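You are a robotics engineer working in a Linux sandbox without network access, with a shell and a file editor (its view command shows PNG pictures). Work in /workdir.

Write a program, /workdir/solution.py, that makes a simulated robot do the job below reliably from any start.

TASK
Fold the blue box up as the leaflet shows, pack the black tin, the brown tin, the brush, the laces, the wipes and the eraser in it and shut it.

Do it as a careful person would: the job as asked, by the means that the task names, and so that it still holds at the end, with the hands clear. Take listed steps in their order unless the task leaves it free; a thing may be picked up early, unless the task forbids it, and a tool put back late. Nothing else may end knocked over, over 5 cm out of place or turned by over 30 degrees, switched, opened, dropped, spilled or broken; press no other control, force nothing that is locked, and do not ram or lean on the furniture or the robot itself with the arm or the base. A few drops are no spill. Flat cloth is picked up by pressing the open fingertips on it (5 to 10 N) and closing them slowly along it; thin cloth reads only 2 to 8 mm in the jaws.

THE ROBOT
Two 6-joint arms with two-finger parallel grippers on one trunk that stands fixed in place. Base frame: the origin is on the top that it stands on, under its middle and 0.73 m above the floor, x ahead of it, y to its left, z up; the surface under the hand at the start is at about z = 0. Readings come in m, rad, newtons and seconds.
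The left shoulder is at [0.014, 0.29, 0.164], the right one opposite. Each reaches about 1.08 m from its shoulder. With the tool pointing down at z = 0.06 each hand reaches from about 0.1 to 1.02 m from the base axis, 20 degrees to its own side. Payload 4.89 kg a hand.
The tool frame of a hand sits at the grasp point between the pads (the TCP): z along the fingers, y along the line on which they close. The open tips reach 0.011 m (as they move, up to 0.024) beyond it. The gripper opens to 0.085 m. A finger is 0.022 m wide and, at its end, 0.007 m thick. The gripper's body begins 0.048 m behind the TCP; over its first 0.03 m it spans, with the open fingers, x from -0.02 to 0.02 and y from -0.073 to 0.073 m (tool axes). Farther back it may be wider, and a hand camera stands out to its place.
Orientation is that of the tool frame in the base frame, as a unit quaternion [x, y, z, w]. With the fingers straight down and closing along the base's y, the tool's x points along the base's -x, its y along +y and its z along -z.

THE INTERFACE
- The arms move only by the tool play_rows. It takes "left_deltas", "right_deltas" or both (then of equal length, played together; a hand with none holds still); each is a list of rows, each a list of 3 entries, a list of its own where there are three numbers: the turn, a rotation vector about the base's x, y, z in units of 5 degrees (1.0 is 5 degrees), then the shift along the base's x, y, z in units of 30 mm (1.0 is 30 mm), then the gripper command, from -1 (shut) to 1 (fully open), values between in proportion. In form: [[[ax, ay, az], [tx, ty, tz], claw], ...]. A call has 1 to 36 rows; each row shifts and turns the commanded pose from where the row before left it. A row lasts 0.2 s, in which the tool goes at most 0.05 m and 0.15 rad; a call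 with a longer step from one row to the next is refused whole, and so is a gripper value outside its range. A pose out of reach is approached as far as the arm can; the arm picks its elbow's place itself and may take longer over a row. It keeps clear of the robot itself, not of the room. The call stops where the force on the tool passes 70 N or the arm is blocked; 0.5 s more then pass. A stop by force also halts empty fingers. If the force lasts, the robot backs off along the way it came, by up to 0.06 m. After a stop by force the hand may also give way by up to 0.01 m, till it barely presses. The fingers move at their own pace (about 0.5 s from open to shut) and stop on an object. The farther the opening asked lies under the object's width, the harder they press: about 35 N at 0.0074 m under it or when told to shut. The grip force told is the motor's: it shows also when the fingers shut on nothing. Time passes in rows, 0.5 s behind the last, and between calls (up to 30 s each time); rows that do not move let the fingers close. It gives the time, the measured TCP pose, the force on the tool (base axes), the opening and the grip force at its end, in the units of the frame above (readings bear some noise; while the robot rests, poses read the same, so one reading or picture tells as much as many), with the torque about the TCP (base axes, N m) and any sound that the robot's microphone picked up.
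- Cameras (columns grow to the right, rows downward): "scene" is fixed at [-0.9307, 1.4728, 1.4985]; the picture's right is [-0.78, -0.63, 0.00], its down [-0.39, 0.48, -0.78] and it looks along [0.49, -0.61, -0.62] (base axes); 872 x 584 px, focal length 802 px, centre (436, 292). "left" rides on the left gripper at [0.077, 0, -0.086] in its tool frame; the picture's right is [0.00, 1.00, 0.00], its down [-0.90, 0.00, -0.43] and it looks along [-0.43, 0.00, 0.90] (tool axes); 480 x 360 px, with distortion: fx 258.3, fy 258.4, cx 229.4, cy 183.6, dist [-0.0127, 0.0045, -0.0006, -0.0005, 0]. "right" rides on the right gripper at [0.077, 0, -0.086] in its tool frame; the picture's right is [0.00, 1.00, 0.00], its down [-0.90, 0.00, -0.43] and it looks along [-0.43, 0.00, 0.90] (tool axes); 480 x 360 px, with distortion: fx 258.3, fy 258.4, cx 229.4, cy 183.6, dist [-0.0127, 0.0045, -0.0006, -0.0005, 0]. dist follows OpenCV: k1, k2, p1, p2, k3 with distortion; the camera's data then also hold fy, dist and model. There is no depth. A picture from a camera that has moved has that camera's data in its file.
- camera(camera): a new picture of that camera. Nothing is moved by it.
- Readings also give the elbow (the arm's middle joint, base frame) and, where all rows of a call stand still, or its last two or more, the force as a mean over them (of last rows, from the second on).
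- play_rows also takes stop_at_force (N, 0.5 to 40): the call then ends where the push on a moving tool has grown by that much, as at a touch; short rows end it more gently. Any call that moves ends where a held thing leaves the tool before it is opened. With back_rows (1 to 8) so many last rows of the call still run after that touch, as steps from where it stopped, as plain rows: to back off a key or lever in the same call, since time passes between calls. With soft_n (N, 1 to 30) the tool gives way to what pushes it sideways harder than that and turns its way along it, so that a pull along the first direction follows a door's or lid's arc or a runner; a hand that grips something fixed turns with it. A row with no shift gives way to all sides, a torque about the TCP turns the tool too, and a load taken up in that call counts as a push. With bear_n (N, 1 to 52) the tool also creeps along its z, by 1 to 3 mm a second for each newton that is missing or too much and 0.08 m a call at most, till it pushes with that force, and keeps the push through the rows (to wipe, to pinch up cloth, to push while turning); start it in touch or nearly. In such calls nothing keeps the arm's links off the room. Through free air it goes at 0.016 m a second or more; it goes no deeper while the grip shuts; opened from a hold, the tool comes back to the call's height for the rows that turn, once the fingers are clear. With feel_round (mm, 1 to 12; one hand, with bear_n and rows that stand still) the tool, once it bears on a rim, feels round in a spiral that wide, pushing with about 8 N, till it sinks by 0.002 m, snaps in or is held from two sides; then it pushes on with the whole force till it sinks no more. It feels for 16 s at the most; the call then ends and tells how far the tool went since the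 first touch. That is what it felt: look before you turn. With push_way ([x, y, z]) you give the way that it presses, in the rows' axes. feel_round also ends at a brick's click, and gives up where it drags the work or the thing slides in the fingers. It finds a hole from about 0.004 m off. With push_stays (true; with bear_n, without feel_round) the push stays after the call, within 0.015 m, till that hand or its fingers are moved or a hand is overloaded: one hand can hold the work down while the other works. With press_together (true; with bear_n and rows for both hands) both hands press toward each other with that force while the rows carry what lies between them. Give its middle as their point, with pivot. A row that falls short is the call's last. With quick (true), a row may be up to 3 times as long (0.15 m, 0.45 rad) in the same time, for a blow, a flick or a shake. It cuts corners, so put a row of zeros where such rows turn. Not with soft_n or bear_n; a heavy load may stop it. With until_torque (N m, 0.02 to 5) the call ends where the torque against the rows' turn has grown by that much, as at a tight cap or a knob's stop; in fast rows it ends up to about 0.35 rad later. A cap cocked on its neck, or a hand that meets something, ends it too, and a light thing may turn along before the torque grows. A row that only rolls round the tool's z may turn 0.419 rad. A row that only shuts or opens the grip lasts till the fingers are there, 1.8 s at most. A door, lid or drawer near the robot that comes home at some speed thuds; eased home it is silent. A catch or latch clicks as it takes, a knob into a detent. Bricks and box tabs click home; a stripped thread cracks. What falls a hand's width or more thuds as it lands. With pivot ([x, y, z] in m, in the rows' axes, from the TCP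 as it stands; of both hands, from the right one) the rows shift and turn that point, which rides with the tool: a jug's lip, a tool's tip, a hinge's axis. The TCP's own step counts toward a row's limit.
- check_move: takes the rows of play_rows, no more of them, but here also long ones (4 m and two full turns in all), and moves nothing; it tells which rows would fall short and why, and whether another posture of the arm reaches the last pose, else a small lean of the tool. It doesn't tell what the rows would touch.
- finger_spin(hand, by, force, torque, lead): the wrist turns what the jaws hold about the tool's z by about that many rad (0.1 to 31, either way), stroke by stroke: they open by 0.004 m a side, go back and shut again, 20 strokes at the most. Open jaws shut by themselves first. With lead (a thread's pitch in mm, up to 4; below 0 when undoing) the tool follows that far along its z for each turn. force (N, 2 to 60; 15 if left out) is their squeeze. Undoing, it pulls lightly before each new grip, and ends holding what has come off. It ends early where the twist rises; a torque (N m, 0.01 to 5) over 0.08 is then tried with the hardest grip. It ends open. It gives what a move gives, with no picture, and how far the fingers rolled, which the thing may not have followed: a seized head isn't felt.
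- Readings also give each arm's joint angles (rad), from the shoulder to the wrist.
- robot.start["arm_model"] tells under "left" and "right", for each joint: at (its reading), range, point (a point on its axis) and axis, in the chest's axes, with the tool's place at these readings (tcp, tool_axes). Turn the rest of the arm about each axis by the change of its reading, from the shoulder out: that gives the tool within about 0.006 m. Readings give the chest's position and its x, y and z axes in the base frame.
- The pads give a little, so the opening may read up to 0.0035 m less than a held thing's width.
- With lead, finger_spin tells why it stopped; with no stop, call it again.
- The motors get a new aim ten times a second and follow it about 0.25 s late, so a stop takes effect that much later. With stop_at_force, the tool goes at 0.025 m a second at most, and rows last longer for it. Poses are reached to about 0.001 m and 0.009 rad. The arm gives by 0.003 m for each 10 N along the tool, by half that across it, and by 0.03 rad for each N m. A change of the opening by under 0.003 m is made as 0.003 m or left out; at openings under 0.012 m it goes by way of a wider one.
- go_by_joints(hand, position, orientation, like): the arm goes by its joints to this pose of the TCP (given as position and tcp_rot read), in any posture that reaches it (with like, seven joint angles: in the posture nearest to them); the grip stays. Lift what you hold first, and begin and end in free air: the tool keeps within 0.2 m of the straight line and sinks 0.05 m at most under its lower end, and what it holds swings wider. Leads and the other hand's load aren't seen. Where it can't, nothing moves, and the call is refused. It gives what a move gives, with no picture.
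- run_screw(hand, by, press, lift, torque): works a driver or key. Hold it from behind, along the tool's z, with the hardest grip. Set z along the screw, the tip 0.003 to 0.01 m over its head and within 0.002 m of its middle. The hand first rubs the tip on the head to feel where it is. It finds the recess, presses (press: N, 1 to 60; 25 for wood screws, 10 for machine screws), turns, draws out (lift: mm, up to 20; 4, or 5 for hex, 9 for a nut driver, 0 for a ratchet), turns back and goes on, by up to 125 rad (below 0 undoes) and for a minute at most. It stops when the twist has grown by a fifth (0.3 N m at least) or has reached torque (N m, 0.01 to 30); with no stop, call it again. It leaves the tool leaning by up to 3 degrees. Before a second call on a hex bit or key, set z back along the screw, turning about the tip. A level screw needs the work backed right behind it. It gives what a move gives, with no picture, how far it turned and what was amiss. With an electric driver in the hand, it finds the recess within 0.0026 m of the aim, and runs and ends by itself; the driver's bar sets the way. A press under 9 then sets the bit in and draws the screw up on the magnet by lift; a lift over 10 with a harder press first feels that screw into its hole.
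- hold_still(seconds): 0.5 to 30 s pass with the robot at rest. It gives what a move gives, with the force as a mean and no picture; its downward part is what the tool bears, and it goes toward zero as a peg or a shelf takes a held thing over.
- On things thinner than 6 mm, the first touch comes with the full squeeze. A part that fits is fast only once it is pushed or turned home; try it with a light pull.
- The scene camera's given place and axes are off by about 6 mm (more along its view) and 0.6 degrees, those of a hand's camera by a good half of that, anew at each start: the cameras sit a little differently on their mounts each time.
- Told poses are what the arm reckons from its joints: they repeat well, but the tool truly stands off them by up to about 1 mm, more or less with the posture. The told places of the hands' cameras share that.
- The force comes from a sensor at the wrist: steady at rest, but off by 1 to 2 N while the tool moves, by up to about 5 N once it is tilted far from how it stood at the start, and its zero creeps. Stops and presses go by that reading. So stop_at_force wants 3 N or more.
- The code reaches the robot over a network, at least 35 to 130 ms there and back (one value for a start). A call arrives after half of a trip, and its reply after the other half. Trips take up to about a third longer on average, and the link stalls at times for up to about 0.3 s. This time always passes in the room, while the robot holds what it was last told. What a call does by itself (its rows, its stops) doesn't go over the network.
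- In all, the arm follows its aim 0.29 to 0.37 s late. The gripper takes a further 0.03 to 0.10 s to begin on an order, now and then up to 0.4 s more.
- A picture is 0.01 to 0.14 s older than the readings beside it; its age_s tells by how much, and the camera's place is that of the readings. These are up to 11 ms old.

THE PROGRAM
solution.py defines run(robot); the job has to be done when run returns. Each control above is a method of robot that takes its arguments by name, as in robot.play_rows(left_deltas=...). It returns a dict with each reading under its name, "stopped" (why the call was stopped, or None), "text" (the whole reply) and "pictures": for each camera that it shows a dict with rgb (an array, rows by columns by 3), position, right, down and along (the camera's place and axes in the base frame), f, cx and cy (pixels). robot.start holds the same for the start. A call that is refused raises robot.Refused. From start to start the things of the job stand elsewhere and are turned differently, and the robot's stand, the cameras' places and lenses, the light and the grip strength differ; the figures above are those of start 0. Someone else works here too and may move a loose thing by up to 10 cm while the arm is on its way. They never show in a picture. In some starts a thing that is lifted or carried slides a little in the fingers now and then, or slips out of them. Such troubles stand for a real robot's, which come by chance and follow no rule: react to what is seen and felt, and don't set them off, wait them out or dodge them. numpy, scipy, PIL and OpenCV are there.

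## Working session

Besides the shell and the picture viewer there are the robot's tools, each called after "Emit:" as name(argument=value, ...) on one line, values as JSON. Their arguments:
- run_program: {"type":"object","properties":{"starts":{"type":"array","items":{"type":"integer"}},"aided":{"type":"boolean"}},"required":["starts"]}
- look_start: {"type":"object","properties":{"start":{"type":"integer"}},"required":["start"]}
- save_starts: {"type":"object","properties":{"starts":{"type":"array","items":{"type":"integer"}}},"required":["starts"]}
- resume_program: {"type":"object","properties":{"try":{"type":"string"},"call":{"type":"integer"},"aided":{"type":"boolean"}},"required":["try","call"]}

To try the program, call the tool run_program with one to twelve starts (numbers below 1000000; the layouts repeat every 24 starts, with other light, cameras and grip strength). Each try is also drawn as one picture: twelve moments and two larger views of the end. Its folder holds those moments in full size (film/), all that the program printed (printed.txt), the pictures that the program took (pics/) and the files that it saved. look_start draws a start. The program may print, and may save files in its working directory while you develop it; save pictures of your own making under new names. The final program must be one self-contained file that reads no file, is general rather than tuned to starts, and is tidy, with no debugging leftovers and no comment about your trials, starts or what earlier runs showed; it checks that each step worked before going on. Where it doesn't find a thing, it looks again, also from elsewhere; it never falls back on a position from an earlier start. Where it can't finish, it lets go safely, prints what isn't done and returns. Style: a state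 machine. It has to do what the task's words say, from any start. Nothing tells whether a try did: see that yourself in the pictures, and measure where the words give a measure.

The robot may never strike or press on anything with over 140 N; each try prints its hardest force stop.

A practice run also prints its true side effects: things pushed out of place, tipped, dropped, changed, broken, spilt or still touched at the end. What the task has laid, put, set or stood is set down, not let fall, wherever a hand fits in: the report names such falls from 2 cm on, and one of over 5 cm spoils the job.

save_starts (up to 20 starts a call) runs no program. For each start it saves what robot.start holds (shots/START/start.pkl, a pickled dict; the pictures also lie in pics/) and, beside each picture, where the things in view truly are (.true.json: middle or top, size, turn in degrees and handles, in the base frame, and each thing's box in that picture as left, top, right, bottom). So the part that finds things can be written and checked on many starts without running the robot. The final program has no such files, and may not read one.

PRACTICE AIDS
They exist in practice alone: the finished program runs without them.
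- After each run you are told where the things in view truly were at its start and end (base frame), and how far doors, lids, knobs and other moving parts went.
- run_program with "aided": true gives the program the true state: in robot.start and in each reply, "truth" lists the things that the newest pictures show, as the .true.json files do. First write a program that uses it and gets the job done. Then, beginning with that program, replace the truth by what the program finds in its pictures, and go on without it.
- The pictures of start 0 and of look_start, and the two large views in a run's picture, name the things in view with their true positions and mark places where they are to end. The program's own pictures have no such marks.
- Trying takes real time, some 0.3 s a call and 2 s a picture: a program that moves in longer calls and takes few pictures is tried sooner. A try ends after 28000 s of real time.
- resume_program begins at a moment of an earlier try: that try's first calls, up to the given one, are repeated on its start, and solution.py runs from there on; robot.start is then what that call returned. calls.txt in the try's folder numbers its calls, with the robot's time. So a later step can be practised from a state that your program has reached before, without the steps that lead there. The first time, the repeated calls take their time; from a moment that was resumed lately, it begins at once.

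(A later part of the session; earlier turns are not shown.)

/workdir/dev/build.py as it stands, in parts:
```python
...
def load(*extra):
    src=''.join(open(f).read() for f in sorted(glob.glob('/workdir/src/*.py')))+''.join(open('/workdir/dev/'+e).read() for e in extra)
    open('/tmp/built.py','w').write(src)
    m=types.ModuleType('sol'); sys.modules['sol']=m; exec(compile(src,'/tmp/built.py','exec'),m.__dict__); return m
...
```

Emit:
run_program(starts=[13,14,15,16,17,18,19,20,21,22,23], aided=true)

```text
start 13: the program ran to its end; ended at 63 s after 42 calls; force stops 0; side effects: none; picture: runs/054_start13/film.png
truly, at the start (base frame, m): blue box middle [0.109, 0.219, 0.002], turned 10.0 degrees; black tin middle [0.07, -0.13, 0.011], turned -118.0 degrees; blue box inside top [0.109, 0.221, 0.003], turned 10.0 degrees; brown tin middle [0.305, 0.028, 0.011], turned -52.0 degrees; brush middle [0.255, -0.123, 0.012], turned -11.0 degrees; wipes middle [0.158, -0.072, 0.01], turned 84.0 degrees; eraser middle [0.396, -0.029, 0.009], turned 93.0 degrees; leaflet middle [0.508, 0.243, 0.133], turned -100.0 degrees; finished boot middle [0.637, -0.36, 0.045], turned -82.0 degrees; blue box right side middle [0.24, 0.242, 0.002], turned to 0.0 degrees (shut 90.0, open 0.0); blue box right front ear middle [0.26, 0.131, 0.002], turned to -0.0 degrees (shut 90.0, open 0.0); blue box right back ear middle [0.22, 0.353, 0.002], turned to 0.0 degrees (shut 90.0, open 0.0)
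truly, at the end (base frame, m): blue box middle [0.109, 0.219, 0.002], turned 10.0 degrees; black tin middle [0.07, -0.13, 0.011], turned -118.0 degrees; blue box inside top [0.109, 0.221, 0.003], turned 10.0 degrees; brown tin middle [0.305, 0.028, 0.011], turned -52.0 degrees; brush middle [0.255, -0.123, 0.012], turned -11.0 degrees; laces middle [0.121, -0.222, 0.009], turned 140.0 degrees; wipes middle [0.158, -0.072, 0.01], turned 84.0 degrees; eraser middle [0.396, -0.029, 0.009], turned 93.0 degrees; blue box inner wall middle [0.139, 0.049, 0.002], turned to -0.0 degrees (shut 90.0, open 0.0); blue box wall top middle [0.134, 0.078, 0.002], turned to -0.0 degrees (shut 90.0, open 0.0); blue box right front ear middle [0.26, 0.131, 0.002], turned to -0.0 degrees (shut 90.0, open 0.0); blue box front wall middle [0.129, 0.107, 0.002], turned to -0.0 degrees (shut 90.0, open 0.0); blue box left front ear middle [-0.002, 0.085, 0.002], turned to -0.0 degrees (shut 90.0, open 0.0); leaflet middle [0.508, 0.243, 0.133], turned -100.0 degrees; blue box right back ear middle [0.22, 0.353, 0.002], turned to 0.0 degrees (shut 90.0, open 0.0); blue box right lid wing middle [0.191, 0.462, 0.002], turned to 0.0 degrees (shut 90.0, open 0.0)
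truly, parts that move: blue box right side turns from 90 (shut) to 0 (open) degrees: 0 at the start, 0 to 0 on the way, 0 at the end; blue box right front ear turns from 90 (shut) to 0 (open) degrees: -0 at the start, -0 to -0 on the way, -0 at the end; blue box right back ear turns from 90 (shut) to 0 (open) degrees: 0 at the start, 0 to 0 on the way, 0 at the end; blue box front wall turns from 90 (shut) to 0 (open) degrees: -0 at the start, -0 to -0 on the way, -0 at the end; blue box wall top turns from 90 (shut) to 0 (open) degrees: -0 at the start, -0 to -0 on the way, -0 at the end; blue box inner wall turns from 90 (shut) to 0 (open) degrees: -0 at the start, -0 to -0 on the way, -0 at the end; blue box left front ear turns from 90 (shut) to 0 (open) degrees: -0 at the start, -0 to -0 on the way, -0 at the end; blue box left side turns from 90 (shut) to 0 (open) degrees: 0 at the start, 0 to 0 on the way, 0 at the end

start 14: the program ran to its end; ended at 61 s after 42 calls; force stops 0; side effects: none; picture: runs/054_start14/film.png
truly, at the start (base frame, m): blue box middle [0.1, 0.232, 0.002], turned -10.0 degrees; black tin middle [0.258, -0.093, 0.011], turned 9.0 degrees; brown tin middle [0.112, -0.114, 0.011], turned 7.0 degrees; laces middle [0.008, -0.104, 0.009], turned 30.0 degrees; wipes middle [0.171, -0.236, 0.01], turned 124.0 degrees; eraser middle [0.078, -0.243, 0.009], turned -144.0 degrees; leaflet middle [0.452, 0.366, 0.133], turned -86.0 degrees; finished boot middle [0.637, -0.36, 0.045], turned -82.0 degrees; blue box right side middle [0.231, 0.21, 0.002], turned to 0.0 degrees (shut 90.0, open 0.0)
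truly, at the end (base frame, m): blue box middle [0.1, 0.232, 0.002], turned -10.0 degrees; black tin middle [0.258, -0.093, 0.011], turned 9.0 degrees; blue box inside top [0.1, 0.234, 0.003], turned -10.0 degrees; brown tin middle [0.112, -0.114, 0.011], turned 7.0 degrees; brush middle [0.336, 0.052, 0.012], turned 106.0 degrees; laces middle [0.008, -0.104, 0.009], turned 30.0 degrees; wipes middle [0.171, -0.236, 0.01], turned 124.0 degrees; eraser middle [0.078, -0.243, 0.009], turned -144.0 degrees; blue box right front ear middle [0.212, 0.099, 0.002], turned to -0.0 degrees (shut 90.0, open 0.0); blue box right side middle [0.231, 0.21, 0.002], turned to 0.0 degrees (shut 90.0, open 0.0); blue box wall top middle [0.076, 0.091, 0.002], turned to -0.0 degrees (shut 90.0, open 0.0); blue box front wall middle [0.081, 0.121, 0.002], turned to -0.0 degrees (shut 90.0, open 0.0); blue box inner wall middle [0.071, 0.062, 0.002], turned to -0.0 degrees (shut 90.0, open 0.0); leaflet middle [0.452, 0.366, 0.133], turned -86.0 degrees; blue box right back ear middle [0.25, 0.321, 0.002], turned to 0.0 degrees (shut 90.0, open 0.0); blue box right lid wing middle [0.258, 0.434, 0.002], turned to 0.0 degrees (shut 90.0, open 0.0)
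truly, parts that move: blue box right side turns from 90 (shut) to 0 (open) degrees: 0 at the start, 0 to 0 on the way, 0 at the end; blue box right back ear turns from 90 (shut) to 0 (open) degrees: 0 at the start, 0 to 0 on the way, 0 at the end; blue box right front ear turns from 90 (shut) to 0 (open) degrees: -0 at the start, -0 to -0 on the way, -0 at the end; blue box front wall turns from 90 (shut) to 0 (open) degrees: -0 at the start, -0 to -0 on the way, -0 at the end; blue box wall top turns from 90 (shut) to 0 (open) degrees: -0 at the start, -0 to -0 on the way, -0 at the end; blue box inner wall turns from 90 (shut) to 0 (open) degrees: -0 at the start, -0 to -0 on the way, -0 at the end; blue box left front ear turns from 90 (shut) to 0 (open) degrees: -0 at the start, -0 to -0 on the way, -0 at the end; blue box left side turns from 90 (shut) to 0 (open) degrees: 0 at the start, 0 to 0 on the way, 0 at the end

start 15: the program ran to its end; ended at 63 s after 42 calls; force stops 0; side effects: none; picture: runs/054_start15/film.png
truly, at the start (base frame, m): blue box middle [0.206, 0.27, 0.002], turned -4.0 degrees; black tin middle [0.289, -0.062, 0.011], turned 68.0 degrees; blue box inside top [0.207, 0.272, 0.003], turned -4.0 degrees; brown tin middle [0.125, -0.227, 0.011], turned 161.0 degrees; brush middle [0.026, -0.238, 0.012], turned 141.0 degrees; laces middle [0.059, -0.136, 0.009], turned -98.0 degrees; wipes middle [0.241, -0.169, 0.01], turned -127.0 degrees; eraser middle [0.111, -0.022, 0.009], turned -143.0 degrees; leaflet middle [0.467, 0.27, 0.133], turned -90.0 degrees; finished boot middle [0.637, -0.36, 0.045], turned -82.0 degrees; blue box right side middle [0.339, 0.26, 0.002], turned to 0.0 degrees (shut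 90.0, open 0.0); blue box right front ear middle [0.331, 0.148, 0.002], turned to -0.0 degrees (shut 90.0, open 0.0); blue box right back ear middle [0.347, 0.373, 0.002], turned to 0.0 degrees (shut 90.0, open 0.0)
truly, at the end (base frame, m): blue box middle [0.206, 0.27, 0.002], turned -4.0 degrees; black tin middle [0.289, -0.062, 0.011], turned 68.0 degrees; blue box inside top [0.207, 0.272, 0.003], turned -4.0 degrees; brown tin middle [0.125, -0.227, 0.011], turned 161.0 degrees; brush middle [0.026, -0.238, 0.012], turned 141.0 degrees; laces middle [0.059, -0.136, 0.009], turned -98.0 degrees; wipes middle [0.241, -0.169, 0.01], turned -127.0 degrees; eraser middle [0.111, -0.022, 0.009], turned -143.0 degrees; leaflet middle [0.467, 0.27, 0.133], turned -90.0 degrees; blue box right back ear middle [0.347, 0.373, 0.002], turned to 0.0 degrees (shut 90.0, open 0.0); blue box right lid wing middle [0.345, 0.485, 0.002], turned to 0.0 degrees (shut 90.0, open 0.0); blue box back wall middle [0.215, 0.383, 0.002], turned to -0.0 degrees (shut 90.0, open 0.0); blue box lid middle [0.223, 0.491, 0.002], turned to 0.0 degrees (shut 90.0, open 0.0); blue box right side middle [0.339, 0.26, 0.002], turned to 0.0 degrees (shut 90.0, open 0.0); blue box inner wall middle [0.194, 0.098, 0.002], turned to -0.0 degrees (shut 90.0, open 0.0); blue box lid flap middle [0.23, 0.594, 0.002], turned to 0.0 degrees (shut 90.0, open 0.0)
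truly, parts that move: blue box right side turns from 90 (shut) to 0 (open) degrees: 0 at the start, 0 to 0 on the way, 0 at the end; blue box right front ear turns from 90 (shut) to 0 (open) degrees: -0 at the start, -0 to -0 on the way, -0 at the end; blue box right back ear turns from 90 (shut) to 0 (open) degrees: 0 at the start, 0 to 0 on the way, 0 at the end; blue box front wall turns from 90 (shut) to 0 (open) degrees: -0 at the start, -0 to -0 on the way, -0 at the end; blue box wall top turns from 90 (shut) to 0 (open) degrees: -0 at the start, -0 to -0 on the way, -0 at the end; blue box left front ear turns from 90 (shut) to 0 (open) degrees: -0 at the start, -0 to -0 on the way, -0 at the end; blue box inner wall turns from 90 (shut) to 0 (open) degrees: -0 at the start, -0 to -0 on the way, -0 at the end; blue box left side turns from 90 (shut) to 0 (open) degrees: 0 at the start, 0 to 0 on the way, 0 at the end

start 16: the program ran to its end; ended at 69 s after 42 calls; force stops 0; side effects: none; picture: runs/054_start16/film.png
truly, at the start (base frame, m): blue box middle [0.121, 0.166, 0.002], turned 1.0 degrees; black tin middle [0.017, -0.096, 0.011], turned 12.0 degrees; blue box inside top [0.121, 0.168, 0.003], turned 1.0 degrees; brown tin middle [0.323, -0.061, 0.011], turned 82.0 degrees; brush middle [0.033, -0.203, 0.012], turned 72.0 degrees; wipes middle [0.213, -0.135, 0.01], turned 135.0 degrees; leaflet middle [0.478, 0.176, 0.133], turned -91.0 degrees; finished boot middle [0.637, -0.46, 0.045], turned -82.0 degrees; blue box right front ear middle [0.255, 0.055, 0.002], turned to -0.0 degrees (shut 90.0, open 0.0); blue box right side middle [0.254, 0.168, 0.002], turned to 0.0 degrees (shut 90.0, open 0.0);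 leaflet middle [0.644, -0.88, 0.133], turned -90.0 degrees
truly, at the end (base frame, m): blue box middle [0.121, 0.166, 0.002], turned 1.0 degrees; black tin middle [0.017, -0.096, 0.011], turned 12.0 degrees; blue box inside top [0.121, 0.168, 0.003], turned 1.0 degrees; brown tin middle [0.323, -0.061, 0.011], turned 82.0 degrees; brush middle [0.033, -0.203, 0.012], turned 72.0 degrees; laces middle [0.228, -0.245, 0.009], turned -94.0 degrees; wipes middle [0.213, -0.135, 0.01], turned 135.0 degrees; eraser middle [0.377, -0.145, 0.009], turned -84.0 degrees; blue box inner wall middle [0.123, -0.007, 0.002], turned to -0.0 degrees (shut 90.0, open 0.0); blue box wall top middle [0.123, 0.023, 0.002], turned to -0.0 degrees (shut 90.0, open 0.0); blue box left front ear middle [-0.011, 0.051, 0.002], turned to -0.0 degrees (shut 90.0, open 0.0); blue box front wall middle [0.122, 0.053, 0.002], turned to -0.0 degrees (shut 90.0, open 0.0); blue box right front ear middle [0.255, 0.055, 0.002], turned to -0.0 degrees (shut 90.0, open 0.0); blue box right lid wing middle [0.24, 0.392, 0.002], turned to 0.0 degrees (shut 90.0, open 0.0); blue box left side middle [-0.012, 0.164, 0.002], turned to 0.0 degrees (shut 90.0, open 0.0); blue box right back ear middle [0.252, 0.28, 0.002], turned to 0.0 degrees (shut 90.0, open 0.0)
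truly, parts that move: blue box right front ear turns from 90 (shut) to 0 (open) degrees: -0 at the start, -0 to -0 on the way, -0 at the end; blue box right side turns from 90 (shut) to 0 (open) degrees: 0 at the start, 0 to 0 on the way, 0 at the end; blue box right back ear turns from 90 (shut) to 0 (open) degrees: 0 at the start, 0 to 0 on the way, 0 at the end; blue box front wall turns from 90 (shut) to 0 (open) degrees: -0 at the start, -0 to -0 on the way, -0 at the end; blue box wall top turns from 90 (shut) to 0 (open) degrees: -0 at the start, -0 to -0 on the way, -0 at the end; blue box back wall turns from 90 (shut) to 0 (open) degrees: -0 at the start, -0 to -0 on the way, -0 at the end; blue box left side turns from 90 (shut) to 0 (open) degrees: 0 at the start, 0 to 0 on the way, 0 at the end; blue box inner wall turns from 90 (shut) to 0 (open) degrees: -0 at the start, -0 to -0 on the way, -0 at the end

start 17: the program ran to its end; ended at 75 s after 45 calls; force stops 0; side effects: none; picture: runs/054_start17/film.png
truly, at the start (base frame, m): blue box middle [0.169, 0.181, 0.002], turned 12.0 degrees; black tin middle [0.013, -0.116, 0.011], turned -105.0 degrees; blue box inside top [0.168, 0.183, 0.003], turned 12.0 degrees; brown tin middle [0.187, -0.377, 0.011], turned -171.0 degrees; brush middle [0.122, -0.193, 0.012], turned 174.0 degrees; laces middle [0.146, -0.29, 0.009], turned 12.0 degrees; wipes middle [0.295, -0.131, 0.01], turned 137.0 degrees; eraser middle [0.418, -0.186, 0.009], turned -140.0 degrees; leaflet middle [0.56, 0.1, 0.133], turned -84.0 degrees; blue box right front ear middle [0.323, 0.1, 0.002], turned to -0.0 degrees (shut 90.0, open 0.0); leaflet middle [0.644, -0.88, 0.133], turned -90.0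 degrees
truly, at the end (base frame, m): blue box middle [0.169, 0.181, 0.002], turned 12.0 degrees; black tin middle [0.013, -0.116, 0.011], turned -105.0 degrees; blue box inside top [0.168, 0.183, 0.003], turned 12.0 degrees; brown tin middle [0.187, -0.377, 0.011], turned -171.0 degrees; brush middle [0.122, -0.193, 0.012], turned 174.0 degrees; laces middle [0.146, -0.29, 0.009], turned 12.0 degrees; wipes middle [0.295, -0.131, 0.01], turned 137.0 degrees; eraser middle [0.418, -0.186, 0.009], turned -140.0 degrees; blue box inner wall middle [0.206, 0.013, 0.002], turned to -0.0 degrees (shut 90.0, open 0.0); blue box wall top middle [0.199, 0.041, 0.002], turned to -0.0 degrees (shut 90.0, open 0.0); blue box left front ear middle [0.063, 0.043, 0.002], turned to -0.0 degrees (shut 90.0, open 0.0); blue box front wall middle [0.193, 0.071, 0.002], turned to -0.0 degrees (shut 90.0, open 0.0); blue box right lid wing middle [0.24, 0.427, 0.002], turned to 0.0 degrees (shut 90.0, open 0.0); blue box right back ear middle [0.274, 0.32, 0.002], turned to 0.0 degrees (shut 90.0, open 0.0); blue box right front ear middle [0.323, 0.1, 0.002], turned to -0.0 degrees (shut 90.0, open 0.0); blue box left side middle [0.039, 0.153, 0.002], turned to 0.0 degrees (shut 90.0, open 0.0)
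truly, parts that move: blue box right front ear turns from 90 (shut) to 0 (open) degrees: -0 at the start, -0 to -0 on the way, -0 at the end; blue box right side turns from 90 (shut) to 0 (open) degrees: 0 at the start, 0 to 0 on the way, 0 at the end; blue box right back ear turns from 90 (shut) to 0 (open) degrees: 0 at the start, 0 to 0 on the way, 0 at the end; blue box left side turns from 90 (shut) to 0 (open) degrees: 0 at the start, 0 to 0 on the way, 0 at the end; blue box front wall turns from 90 (shut) to 0 (open) degrees: -0 at the start, -0 to -0 on the way, -0 at the end; blue box left front ear turns from 90 (shut) to 0 (open) degrees: -0 at the start, -0 to -0 on the way, -0 at the end; blue box wall top turns from 90 (shut) to 0 (open) degrees: -0 at the start, -0 to -0 on the way, -0 at the end; blue box back wall turns from 90 (shut) to 0 (open) degrees: -0 at the start, -0 to -0 on the way, -0 at the end

start 18: the program ran to its end; ended at 72 s after 42 calls; force stops 0; side effects: none; picture: runs/054_start18/film.png
truly, at the start (base frame, m): blue box middle [0.242, 0.04, 0.002], turned 37.0 degrees; black tin middle [0.408, -0.196, 0.011], turned -154.0 degrees; blue box inside top [0.241, 0.042, 0.003], turned 37.0 degrees; brown tin middle [0.071, -0.149, 0.011], turned 161.0 degrees; brush middle [0.068, -0.26, 0.012], turned 166.0 degrees; laces middle [0.225, -0.412, 0.009], turned 156.0 degrees; wipes middle [0.196, -0.212, 0.01], turned -170.0 degrees; eraser middle [0.348, -0.369, 0.009], turned 58.0 degrees; leaflet middle [0.599, -0.01, 0.133], turned -83.0 degrees; finished boot middle [0.637, -0.51, 0.045], turned -82.0 degrees; blue box right front ear middle [0.416, 0.031, 0.002], turned to -0.0 degrees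 (shut 90.0, open 0.0); blue box inner wall middle [0.347, -0.097, 0.002], turned to -0.0 degrees (shut 90.0, open 0.0); blue box wall top middle [0.329, -0.074, 0.002], turned to -0.0 degrees (shut 90.0, open 0.0); blue box right side middle [0.348, 0.121, 0.002], turned to 0.0 degrees (shut 90.0, open 0.0); blue box front wall middle [0.311, -0.05, 0.002], turned to -0.0 degrees (shut 90.0, open 0.0)
truly, at the end (base frame, m): blue box middle [0.242, 0.04, 0.002], turned 37.0 degrees; black tin middle [0.408, -0.196, 0.011], turned -154.0 degrees; blue box inside top [0.241, 0.042, 0.003], turned 37.0 degrees; brown tin middle [0.071, -0.149, 0.011], turned 161.0 degrees; brush middle [0.068, -0.26, 0.012], turned 166.0 degrees; laces middle [0.225, -0.412, 0.009], turned 156.0 degrees; wipes middle [0.196, -0.212, 0.01], turned -170.0 degrees; blue box left front ear middle [0.205, -0.13, 0.002], turned to -0.0 degrees (shut 90.0, open 0.0); blue box left side middle [0.136, -0.04, 0.002], turned to 0.0 degrees (shut 90.0, open 0.0); blue box left back ear middle [0.068, 0.049, 0.002], turned to 0.0 degrees (shut 90.0, open 0.0); blue box front wall middle [0.311, -0.05, 0.002], turned to -0.0 degrees (shut 90.0, open 0.0); blue box wall top middle [0.329, -0.074, 0.002], turned to -0.0 degrees (shut 90.0, open 0.0); blue box inner wall middle [0.347, -0.097, 0.002], turned to -0.0 degrees (shut 90.0, open 0.0); blue box right lid wing middle [0.203, 0.293, 0.002], turned to 0.0 degrees (shut 90.0, open 0.0); blue box left lid wing middle [0.008, 0.145, 0.002], turned to 0.0 degrees (shut 90.0, open 0.0); blue box right back ear middle [0.28, 0.21, 0.002], turned to 0.0 degrees (shut 90.0, open 0.0)
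truly, parts that move: blue box right front ear turns from 90 (shut) to 0 (open) degrees: -0 at the start, -0 to -0 on the way, -0 at the end; blue box inner wall turns from 90 (shut) to 0 (open) degrees: -0 at the start, -0 to -0 on the way, -0 at the end; blue box wall top turns from 90 (shut) to 0 (open) degrees: -0 at the start, -0 to -0 on the way, -0 at the end; blue box right side turns from 90 (shut) to 0 (open) degrees: 0 at the start, 0 to 0 on the way, 0 at the end; blue box front wall turns from 90 (shut) to 0 (open) degrees: -0 at the start, -0 to -0 on the way, -0 at the end; blue box right back ear turns from 90 (shut) to 0 (open) degrees: 0 at the start, 0 to 0 on the way, 0 at the end; blue box left front ear turns from 90 (shut) to 0 (open) degrees: -0 at the start, -0 to -0 on the way, -0 at the end; blue box back wall turns from 90 (shut) to 0 (open) degrees: -0 at the start, -0 to -0 on the way, -0 at the end

start 19: the program ran to its end; ended at 81 s after 43 calls; force stops 0; side effects: none; picture: runs/054_start19/film.png
truly, at the start (base frame, m): blue box middle [0.071, 0.211, 0.002], turned 28.0 degrees; black tin middle [0.2, -0.03, 0.011], turned 47.0 degrees; blue box inside top [0.07, 0.213, 0.003], turned 28.0 degrees; brown tin middle [0.193, -0.137, 0.011], turned -76.0 degrees; brush middle [0.303, -0.213, 0.012], turned -94.0 degrees; wipes middle [0.094, -0.278, 0.01], turned -143.0 degrees; eraser middle [0.258, -0.117, 0.009], turned 87.0 degrees; leaflet middle [0.494, 0.213, 0.133], turned -95.0 degrees; leaflet middle [0.594, -0.83, 0.133], turned -90.0 degrees
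truly, at the end (base frame, m): blue box middle [0.071, 0.211, 0.002], turned 28.0 degrees; black tin middle [0.2, -0.03, 0.011], turned 47.0 degrees; blue box inside top [0.07, 0.213, 0.003], turned 28.0 degrees; brown tin middle [0.193, -0.137, 0.011], turned -76.0 degrees; brush middle [0.303, -0.213, 0.012], turned -94.0 degrees; laces middle [0.186, -0.321, 0.009], turned -62.0 degrees; wipes middle [0.094, -0.278, 0.01], turned -143.0 degrees; eraser middle [0.258, -0.117, 0.009], turned 87.0 degrees; blue box inner wall middle [0.153, 0.06, 0.002], turned to -0.0 degrees (shut 90.0, open 0.0); blue box wall top middle [0.139, 0.085, 0.002], turned to -0.0 degrees (shut 90.0, open 0.0); finished boot middle [0.587, -0.41, 0.045], turned -82.0 degrees; leaflet middle [0.494, 0.213, 0.133], turned -95.0 degrees; blue box front wall middle [0.124, 0.112, 0.002], turned to -0.0 degrees (shut 90.0, open 0.0); blue box right back ear middle [0.134, 0.374, 0.002], turned to 0.0 degrees (shut 90.0, open 0.0); blue box right side middle [0.188, 0.275, 0.002], turned to 0.0 degrees (shut 90.0, open 0.0); blue box right front ear middle [0.241, 0.176, 0.002], turned to -0.0 degrees (shut 90.0, open 0.0)
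truly, parts that move: blue box right front ear turns from 90 (shut) to 0 (open) degrees: -0 at the start, -0 to -0 on the way, -0 at the end; blue box front wall turns from 90 (shut) to 0 (open) degrees: -0 at the start, -0 to -0 on the way, -0 at the end; blue box wall top turns from 90 (shut) to 0 (open) degrees: -0 at the start, -0 to -0 on the way, -0 at the end; blue box inner wall turns from 90 (shut) to 0 (open) degrees: -0 at the start, -0 to -0 on the way, -0 at the end; blue box right side turns from 90 (shut) to 0 (open) degrees: 0 at the start, 0 to 0 on the way, 0 at the end; blue box left front ear turns from 90 (shut) to 0 (open) degrees: -0 at the start, -0 to -0 on the way, -0 at the end; blue box left side turns from 90 (shut) to 0 (open) degrees: 0 at the start, 0 to 0 on the way, 0 at the end; blue box back wall turns from 90 (shut) to 0 (open) degrees: -0 at the start, -0 to -0 on the way, -0 at the end

start 20: the program ran to its end; ended at 58 s after 42 calls; force stops 0; side effects: none; picture: runs/054_start20/film.png
truly, at the start (base frame, m): blue box middle [0.158, 0.235, 0.002], turned -23.0 degrees; black tin middle [0.098, -0.074, 0.011], turned -69.0 degrees; blue box inside top [0.159, 0.237, 0.003], turned -23.0 degrees; brown tin middle [0.34, 0.024, 0.011], turned 71.0 degrees; brush middle [0.107, -0.168, 0.012], turned -9.0 degrees; laces middle [0.251, -0.213, 0.009], turned 42.0 degrees; wipes middle [0.242, -0.06, 0.01], turned 115.0 degrees; eraser middle [0.337, -0.181, 0.009], turned -146.0 degrees; leaflet middle [0.549, 0.205, 0.133], turned -103.0 degrees; finished boot middle [0.637, -0.41, 0.045], turned -82.0 degrees; blue box right back ear middle [0.324, 0.287, 0.002], turned to 0.0 degrees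 (shut 90.0, open 0.0); blue box right side middle [0.281, 0.184, 0.002], turned to 0.0 degrees (shut 90.0, open 0.0); blue box right lid wing middle [0.359, 0.395, 0.002], turned to 0.0 degrees (shut 90.0, open 0.0); blue box right front ear middle [0.237, 0.08, 0.002], turned to -0.0 degrees (shut 90.0, open 0.0)
truly, at the end (base frame, m): blue box middle [0.158, 0.235, 0.002], turned -23.0 degrees; black tin middle [0.098, -0.074, 0.011], turned -69.0 degrees; blue box inside top [0.159, 0.237, 0.003], turned -23.0 degrees; brown tin middle [0.34, 0.024, 0.011], turned 71.0 degrees; brush middle [0.107, -0.168, 0.012], turned -9.0 degrees; laces middle [0.251, -0.213, 0.009], turned 42.0 degrees; wipes middle [0.242, -0.06, 0.01], turned 115.0 degrees; eraser middle [0.337, -0.181, 0.009], turned -146.0 degrees; blue box inner wall middle [0.091, 0.077, 0.002], turned to -0.0 degrees (shut 90.0, open 0.0); blue box wall top middle [0.102, 0.104, 0.002], turned to -0.0 degrees (shut 90.0, open 0.0); blue box right front ear middle [0.237, 0.08, 0.002], turned to -0.0 degrees (shut 90.0, open 0.0); blue box front wall middle [0.114, 0.131, 0.002], turned to -0.0 degrees (shut 90.0, open 0.0); blue box right lid wing middle [0.359, 0.395, 0.002], turned to 0.0 degrees (shut 90.0, open 0.0); blue box lid middle [0.244, 0.439, 0.002], turned to 0.0 degrees (shut 90.0, open 0.0); blue box lid flap middle [0.285, 0.535, 0.002], turned to 0.0 degrees (shut 90.0, open 0.0); blue box right back ear middle [0.324, 0.287, 0.002], turned to 0.0 degrees (shut 90.0, open 0.0)
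truly, parts that move: blue box right back ear turns from 90 (shut) to 0 (open) degrees: 0 at the start, 0 to 0 on the way, 0 at the end; blue box right side turns from 90 (shut) to 0 (open) degrees: 0 at the start, 0 to 0 on the way, 0 at the end; blue box right lid wing turns from 90 (shut) to 0 (open) degrees: 0 at the start, 0 to 0 on the way, 0 at the end; blue box right front ear turns from 90 (shut) to 0 (open) degrees: -0 at the start, -0 to -0 on the way, -0 at the end; blue box front wall turns from 90 (shut) to 0 (open) degrees: -0 at the start, -0 to -0 on the way, -0 at the end; blue box wall top turns from 90 (shut) to 0 (open) degrees: -0 at the start, -0 to -0 on the way, -0 at the end; blue box inner wall turns from 90 (shut) to 0 (open) degrees: -0 at the start, -0 to -0 on the way, -0 at the end; blue box left front ear turns from 90 (shut) to 0 (open) degrees: -0 at the start, -0 to -0 on the way, -0 at the end

start 21: the program ran to its end; ended at 68 s after 42 calls; force stops 0; side effects: none; picture: runs/054_start21/film.png
truly, at the start (base frame, m): blue box middle [0.162, -0.181, 0.002], turned 180.0 degrees; black tin middle [0.205, 0.118, 0.011], turned 99.0 degrees; blue box inside top [0.162, -0.183, 0.003], turned 180.0 degrees; brown tin middle [-0.003, 0.111, 0.011], turned 39.0 degrees; brush middle [0.087, 0.097, 0.012], turned 89.0 degrees; laces middle [0.203, 0.328, 0.009], turned -27.0 degrees; wipes middle [-0.006, 0.265, 0.01], turned -140.0 degrees; eraser middle [0.165, 0.243, 0.009], turned -23.0 degrees; blue box left front ear middle [0.295, -0.069, 0.002], turned to -0.0 degrees (shut 90.0, open 0.0); blue box left side middle [0.295, -0.182, 0.002], turned to 0.0 degrees (shut 90.0, open 0.0);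 blue box inner wall middle [0.162, -0.009, 0.002], turned to -0.0 degrees (shut 90.0, open 0.0); blue box wall top middle [0.162, -0.038, 0.002], turned to -0.0 degrees (shut 90.0, open 0.0); blue box front wall middle [0.162, -0.068, 0.002], turned to -0.0 degrees (shut 90.0, open 0.0)
truly, at the end (base frame, m): blue box middle [0.162, -0.181, 0.002], turned 180.0 degrees; black tin middle [0.205, 0.118, 0.011], turned 99.0 degrees; blue box inside top [0.162, -0.183, 0.003], turned 180.0 degrees; brown tin middle [-0.003, 0.111, 0.011], turned 39.0 degrees; brush middle [0.087, 0.097, 0.012], turned 89.0 degrees; laces middle [0.203, 0.328, 0.009], turned -27.0 degrees; eraser middle [0.165, 0.243, 0.009], turned -23.0 degrees; blue box inner wall middle [0.162, -0.009, 0.002], turned to -0.0 degrees (shut 90.0, open 0.0); blue box wall top middle [0.162, -0.038, 0.002], turned to -0.0 degrees (shut 90.0, open 0.0); blue box right front ear middle [0.029, -0.068, 0.002], turned to -0.0 degrees (shut 90.0, open 0.0); blue box front wall middle [0.162, -0.068, 0.002], turned to -0.0 degrees (shut 90.0, open 0.0); blue box left front ear middle [0.295, -0.069, 0.002], turned to -0.0 degrees (shut 90.0, open 0.0); blue box right side middle [0.029, -0.181, 0.002], turned to 0.0 degrees (shut 90.0, open 0.0); blue box left lid wing middle [0.284, -0.406, 0.002], turned to 0.0 degrees (shut 90.0, open 0.0); blue box left side middle [0.295, -0.182, 0.002], turned to 0.0 degrees (shut 90.0, open 0.0); blue box left back ear middle [0.294, -0.294, 0.002], turned to 0.0 degrees (shut 90.0, open 0.0)
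truly, parts that move: blue box left front ear turns from 90 (shut) to 0 (open) degrees: -0 at the start, -0 to -0 on the way, -0 at the end; blue box left side turns from 90 (shut) to 0 (open) degrees: 0 at the start, 0 to 0 on the way, 0 at the end; blue box inner wall turns from 90 (shut) to 0 (open) degrees: -0 at the start, -0 to -0 on the way, -0 at the end; blue box wall top turns from 90 (shut) to 0 (open) degrees: -0 at the start, -0 to -0 on the way, -0 at the end; blue box front wall turns from 90 (shut) to 0 (open) degrees: -0 at the start, -0 to -0 on the way, -0 at the end; blue box left back ear turns from 90 (shut) to 0 (open) degrees: 0 at the start, 0 to 0 on the way, 0 at the end; blue box right side turns from 90 (shut) to 0 (open) degrees: 0 at the start, 0 to 0 on the way, 0 at the end; blue box right front ear turns from 90 (shut) to 0 (open) degrees: -0 at the start, -0 to -0 on the way, -0 at the end

start 22: the program ran to its end; ended at 64 s after 42 calls; force stops 0; side effects: none; picture: runs/054_start22/film.png
truly, at the start (base frame, m): blue box middle [0.15, 0.198, 0.002], turned -13.0 degrees; brown tin middle [0.127, -0.057, 0.011], turned 111.0 degrees; brush middle [0.005, -0.164, 0.012], turned 25.0 degrees; laces middle [0.145, -0.215, 0.009], turned -161.0 degrees; leaflet middle [0.458, 0.163, 0.133], turned -91.0 degrees; finished boot middle [0.637, -0.46, 0.045], turned -82.0 degrees; blue box right side middle [0.28, 0.169, 0.002], turned to 0.0 degrees (shut 90.0, open 0.0)
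truly, at the end (base frame, m): blue box middle [0.15, 0.198, 0.002], turned -13.0 degrees; black tin middle [0.171, -0.301, 0.011], turned -102.0 degrees; blue box inside top [0.15, 0.2, 0.003], turned -13.0 degrees; brown tin middle [0.127, -0.057, 0.011], turned 111.0 degrees; brush middle [0.005, -0.164, 0.012], turned 25.0 degrees; laces middle [0.145, -0.215, 0.009], turned -161.0 degrees; wipes middle [0.293, -0.066, 0.01], turned 71.0 degrees; eraser middle [0.277, -0.241, 0.009], turned 50.0 degrees; blue box inner wall middle [0.112, 0.03, 0.002], turned to -0.0 degrees (shut 90.0, open 0.0); blue box wall top middle [0.118, 0.058, 0.002], turned to -0.0 degrees (shut 90.0, open 0.0); blue box front wall middle [0.125, 0.087, 0.002], turned to -0.0 degrees (shut 90.0, open 0.0); blue box left front ear middle [-0.005, 0.117, 0.002], turned to -0.0 degrees (shut 90.0, open 0.0); blue box right lid wing middle [0.319, 0.39, 0.002], turned to 0.0 degrees (shut 90.0, open 0.0); blue box right front ear middle [0.255, 0.059, 0.002], turned to -0.0 degrees (shut 90.0, open 0.0); blue box lid middle [0.198, 0.414, 0.002], turned to 0.0 degrees (shut 90.0, open 0.0); blue box lid flap middle [0.221, 0.515, 0.002], turned to 0.0 degrees (shut 90.0, open 0.0)
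truly, parts that move: blue box right side turns from 90 (shut) to 0 (open) degrees: 0 at the start, 0 to 0 on the way, 0 at the end; blue box right back ear turns from 90 (shut) to 0 (open) degrees: 0 at the start, 0 to 0 on the way, 0 at the end; blue box right front ear turns from 90 (shut) to 0 (open) degrees: -0 at the start, -0 to -0 on the way, -0 at the end; blue box front wall turns from 90 (shut) to 0 (open) degrees: -0 at the start, -0 to -0 on the way, -0 at the end; blue box wall top turns from 90 (shut) to 0 (open) degrees: -0 at the start, -0 to -0 on the way, -0 at the end; blue box inner wall turns from 90 (shut) to 0 (open) degrees: -0 at the start, -0 to -0 on the way, -0 at the end; blue box left side turns from 90 (shut) to 0 (open) degrees: 0 at the start, 0 to 0 on the way, 0 at the end; blue box left front ear turns from 90 (shut) to 0 (open) degrees: -0 at the start, -0 to -0 on the way, -0 at the end

start 23: the program ran to its end; ended at 59 s after 42 calls; force stops 0; side effects: none; picture: runs/054_start23/film.png
truly, at the start (base frame, m): blue box middle [0.089, 0.232, 0.002], turned -6.0 degrees; black tin middle [0.094, -0.106, 0.011], turned 46.0 degrees; brown tin middle [0.015, -0.203, 0.011], turned -10.0 degrees; brush middle [0.247, -0.113, 0.012], turned -159.0 degrees; laces middle [0.335, -0.039, 0.009], turned -176.0 degrees; wipes middle [0.453, -0.095, 0.01], turned -171.0 degrees; eraser middle [0.295, -0.228, 0.009], turned -76.0 degrees; leaflet middle [0.548, 0.172, 0.133], turned -90.0 degrees; finished boot middle [0.637, -0.36, 0.045], turned -82.0 degrees
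truly, at the end (base frame, m): blue box middle [0.089, 0.232, 0.002], turned -6.0 degrees; black tin middle [0.094, -0.106, 0.011], turned 46.0 degrees; blue box inside top [0.089, 0.234, 0.003], turned -6.0 degrees; brown tin middle [0.015, -0.203, 0.011], turned -10.0 degrees; brush middle [0.247, -0.113, 0.012], turned -159.0 degrees; laces middle [0.335, -0.039, 0.009], turned -176.0 degrees; wipes middle [0.453, -0.095, 0.01], turned -171.0 degrees; eraser middle [0.295, -0.228, 0.009], turned -76.0 degrees; blue box right front ear middle [0.209, 0.105, 0.002], turned to -0.0 degrees (shut 90.0, open 0.0); blue box inner wall middle [0.07, 0.06, 0.002], turned to -0.0 degrees (shut 90.0, open 0.0); blue box wall top middle [0.073, 0.09, 0.002], turned to -0.0 degrees (shut 90.0, open 0.0); blue box front wall middle [0.076, 0.119, 0.002], turned to -0.0 degrees (shut 90.0, open 0.0); blue box right side middle [0.221, 0.217, 0.002], turned to 0.0 degrees (shut 90.0, open 0.0); blue box right lid wing middle [0.236, 0.442, 0.002], turned to 0.0 degrees (shut 90.0, open 0.0); blue box right back ear middle [0.234, 0.329, 0.002], turned to 0.0 degrees (shut 90.0, open 0.0); blue box left front ear middle [-0.056, 0.135, 0.002], turned to -0.0 degrees (shut 90.0, open 0.0)
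truly, parts that move: blue box right side turns from 90 (shut) to 0 (open) degrees: 0 at the start, 0 to 0 on the way, 0 at the end; blue box right back ear turns from 90 (shut) to 0 (open) degrees: 0 at the start, 0 to 0 on the way, 0 at the end; blue box right front ear turns from 90 (shut) to 0 (open) degrees: -0 at the start, -0 to -0 on the way, -0 at the end; blue box front wall turns from 90 (shut) to 0 (open) degrees: -0 at the start, -0 to -0 on the way, -0 at the end; blue box wall top turns from 90 (shut) to 0 (open) degrees: -0 at the start, -0 to -0 on the way, -0 at the end; blue box inner wall turns from 90 (shut) to 0 (open) degrees: -0 at the start, -0 to -0 on the way, -0 at the end; blue box left front ear turns from 90 (shut) to 0 (open) degrees: -0 at the start, -0 to -0 on the way, -0 at the end; blue box left side turns from 90 (shut) to 0 (open) degrees: 0 at the start, 0 to 0 on the way, 0 at the end
```

```bash
cd /workdir
cat > dev/data.py <<'E'
import glob,pickle,numpy as np
def survey(s):
    f=[f for f in glob.glob('/workdir/runs/05[234]_start%d/survey.pkl'%s)][0]
    return pickle.load(open(f,'rb'))
class R:
    def __init__(s,T):
        s.T=T; s.mirror=np.diag([1,-1. if T['blue box']['centre'][1]<0 else 1,1])
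E
cat dev/data.py >/dev/null; python - <<'E'
import sys; sys.path.insert(0,'/workdir/dev')
import cv2,numpy as np,data
rows=[]
for s in (1,21,18,19):
    out,T=data.survey(s); rows.append(np.hstack([cv2.resize(out[i]['pic']['rgb'][...,::-1],(400,300),interpolation=cv2.INTER_AREA) for i in (1,3,4,5)]))
cv2.imwrite('/tmp/a.jpg',np.vstack(rows))
E
grep -l TROUBLE runs/05[34]*/printed.txt
```

```text
(no output)
```

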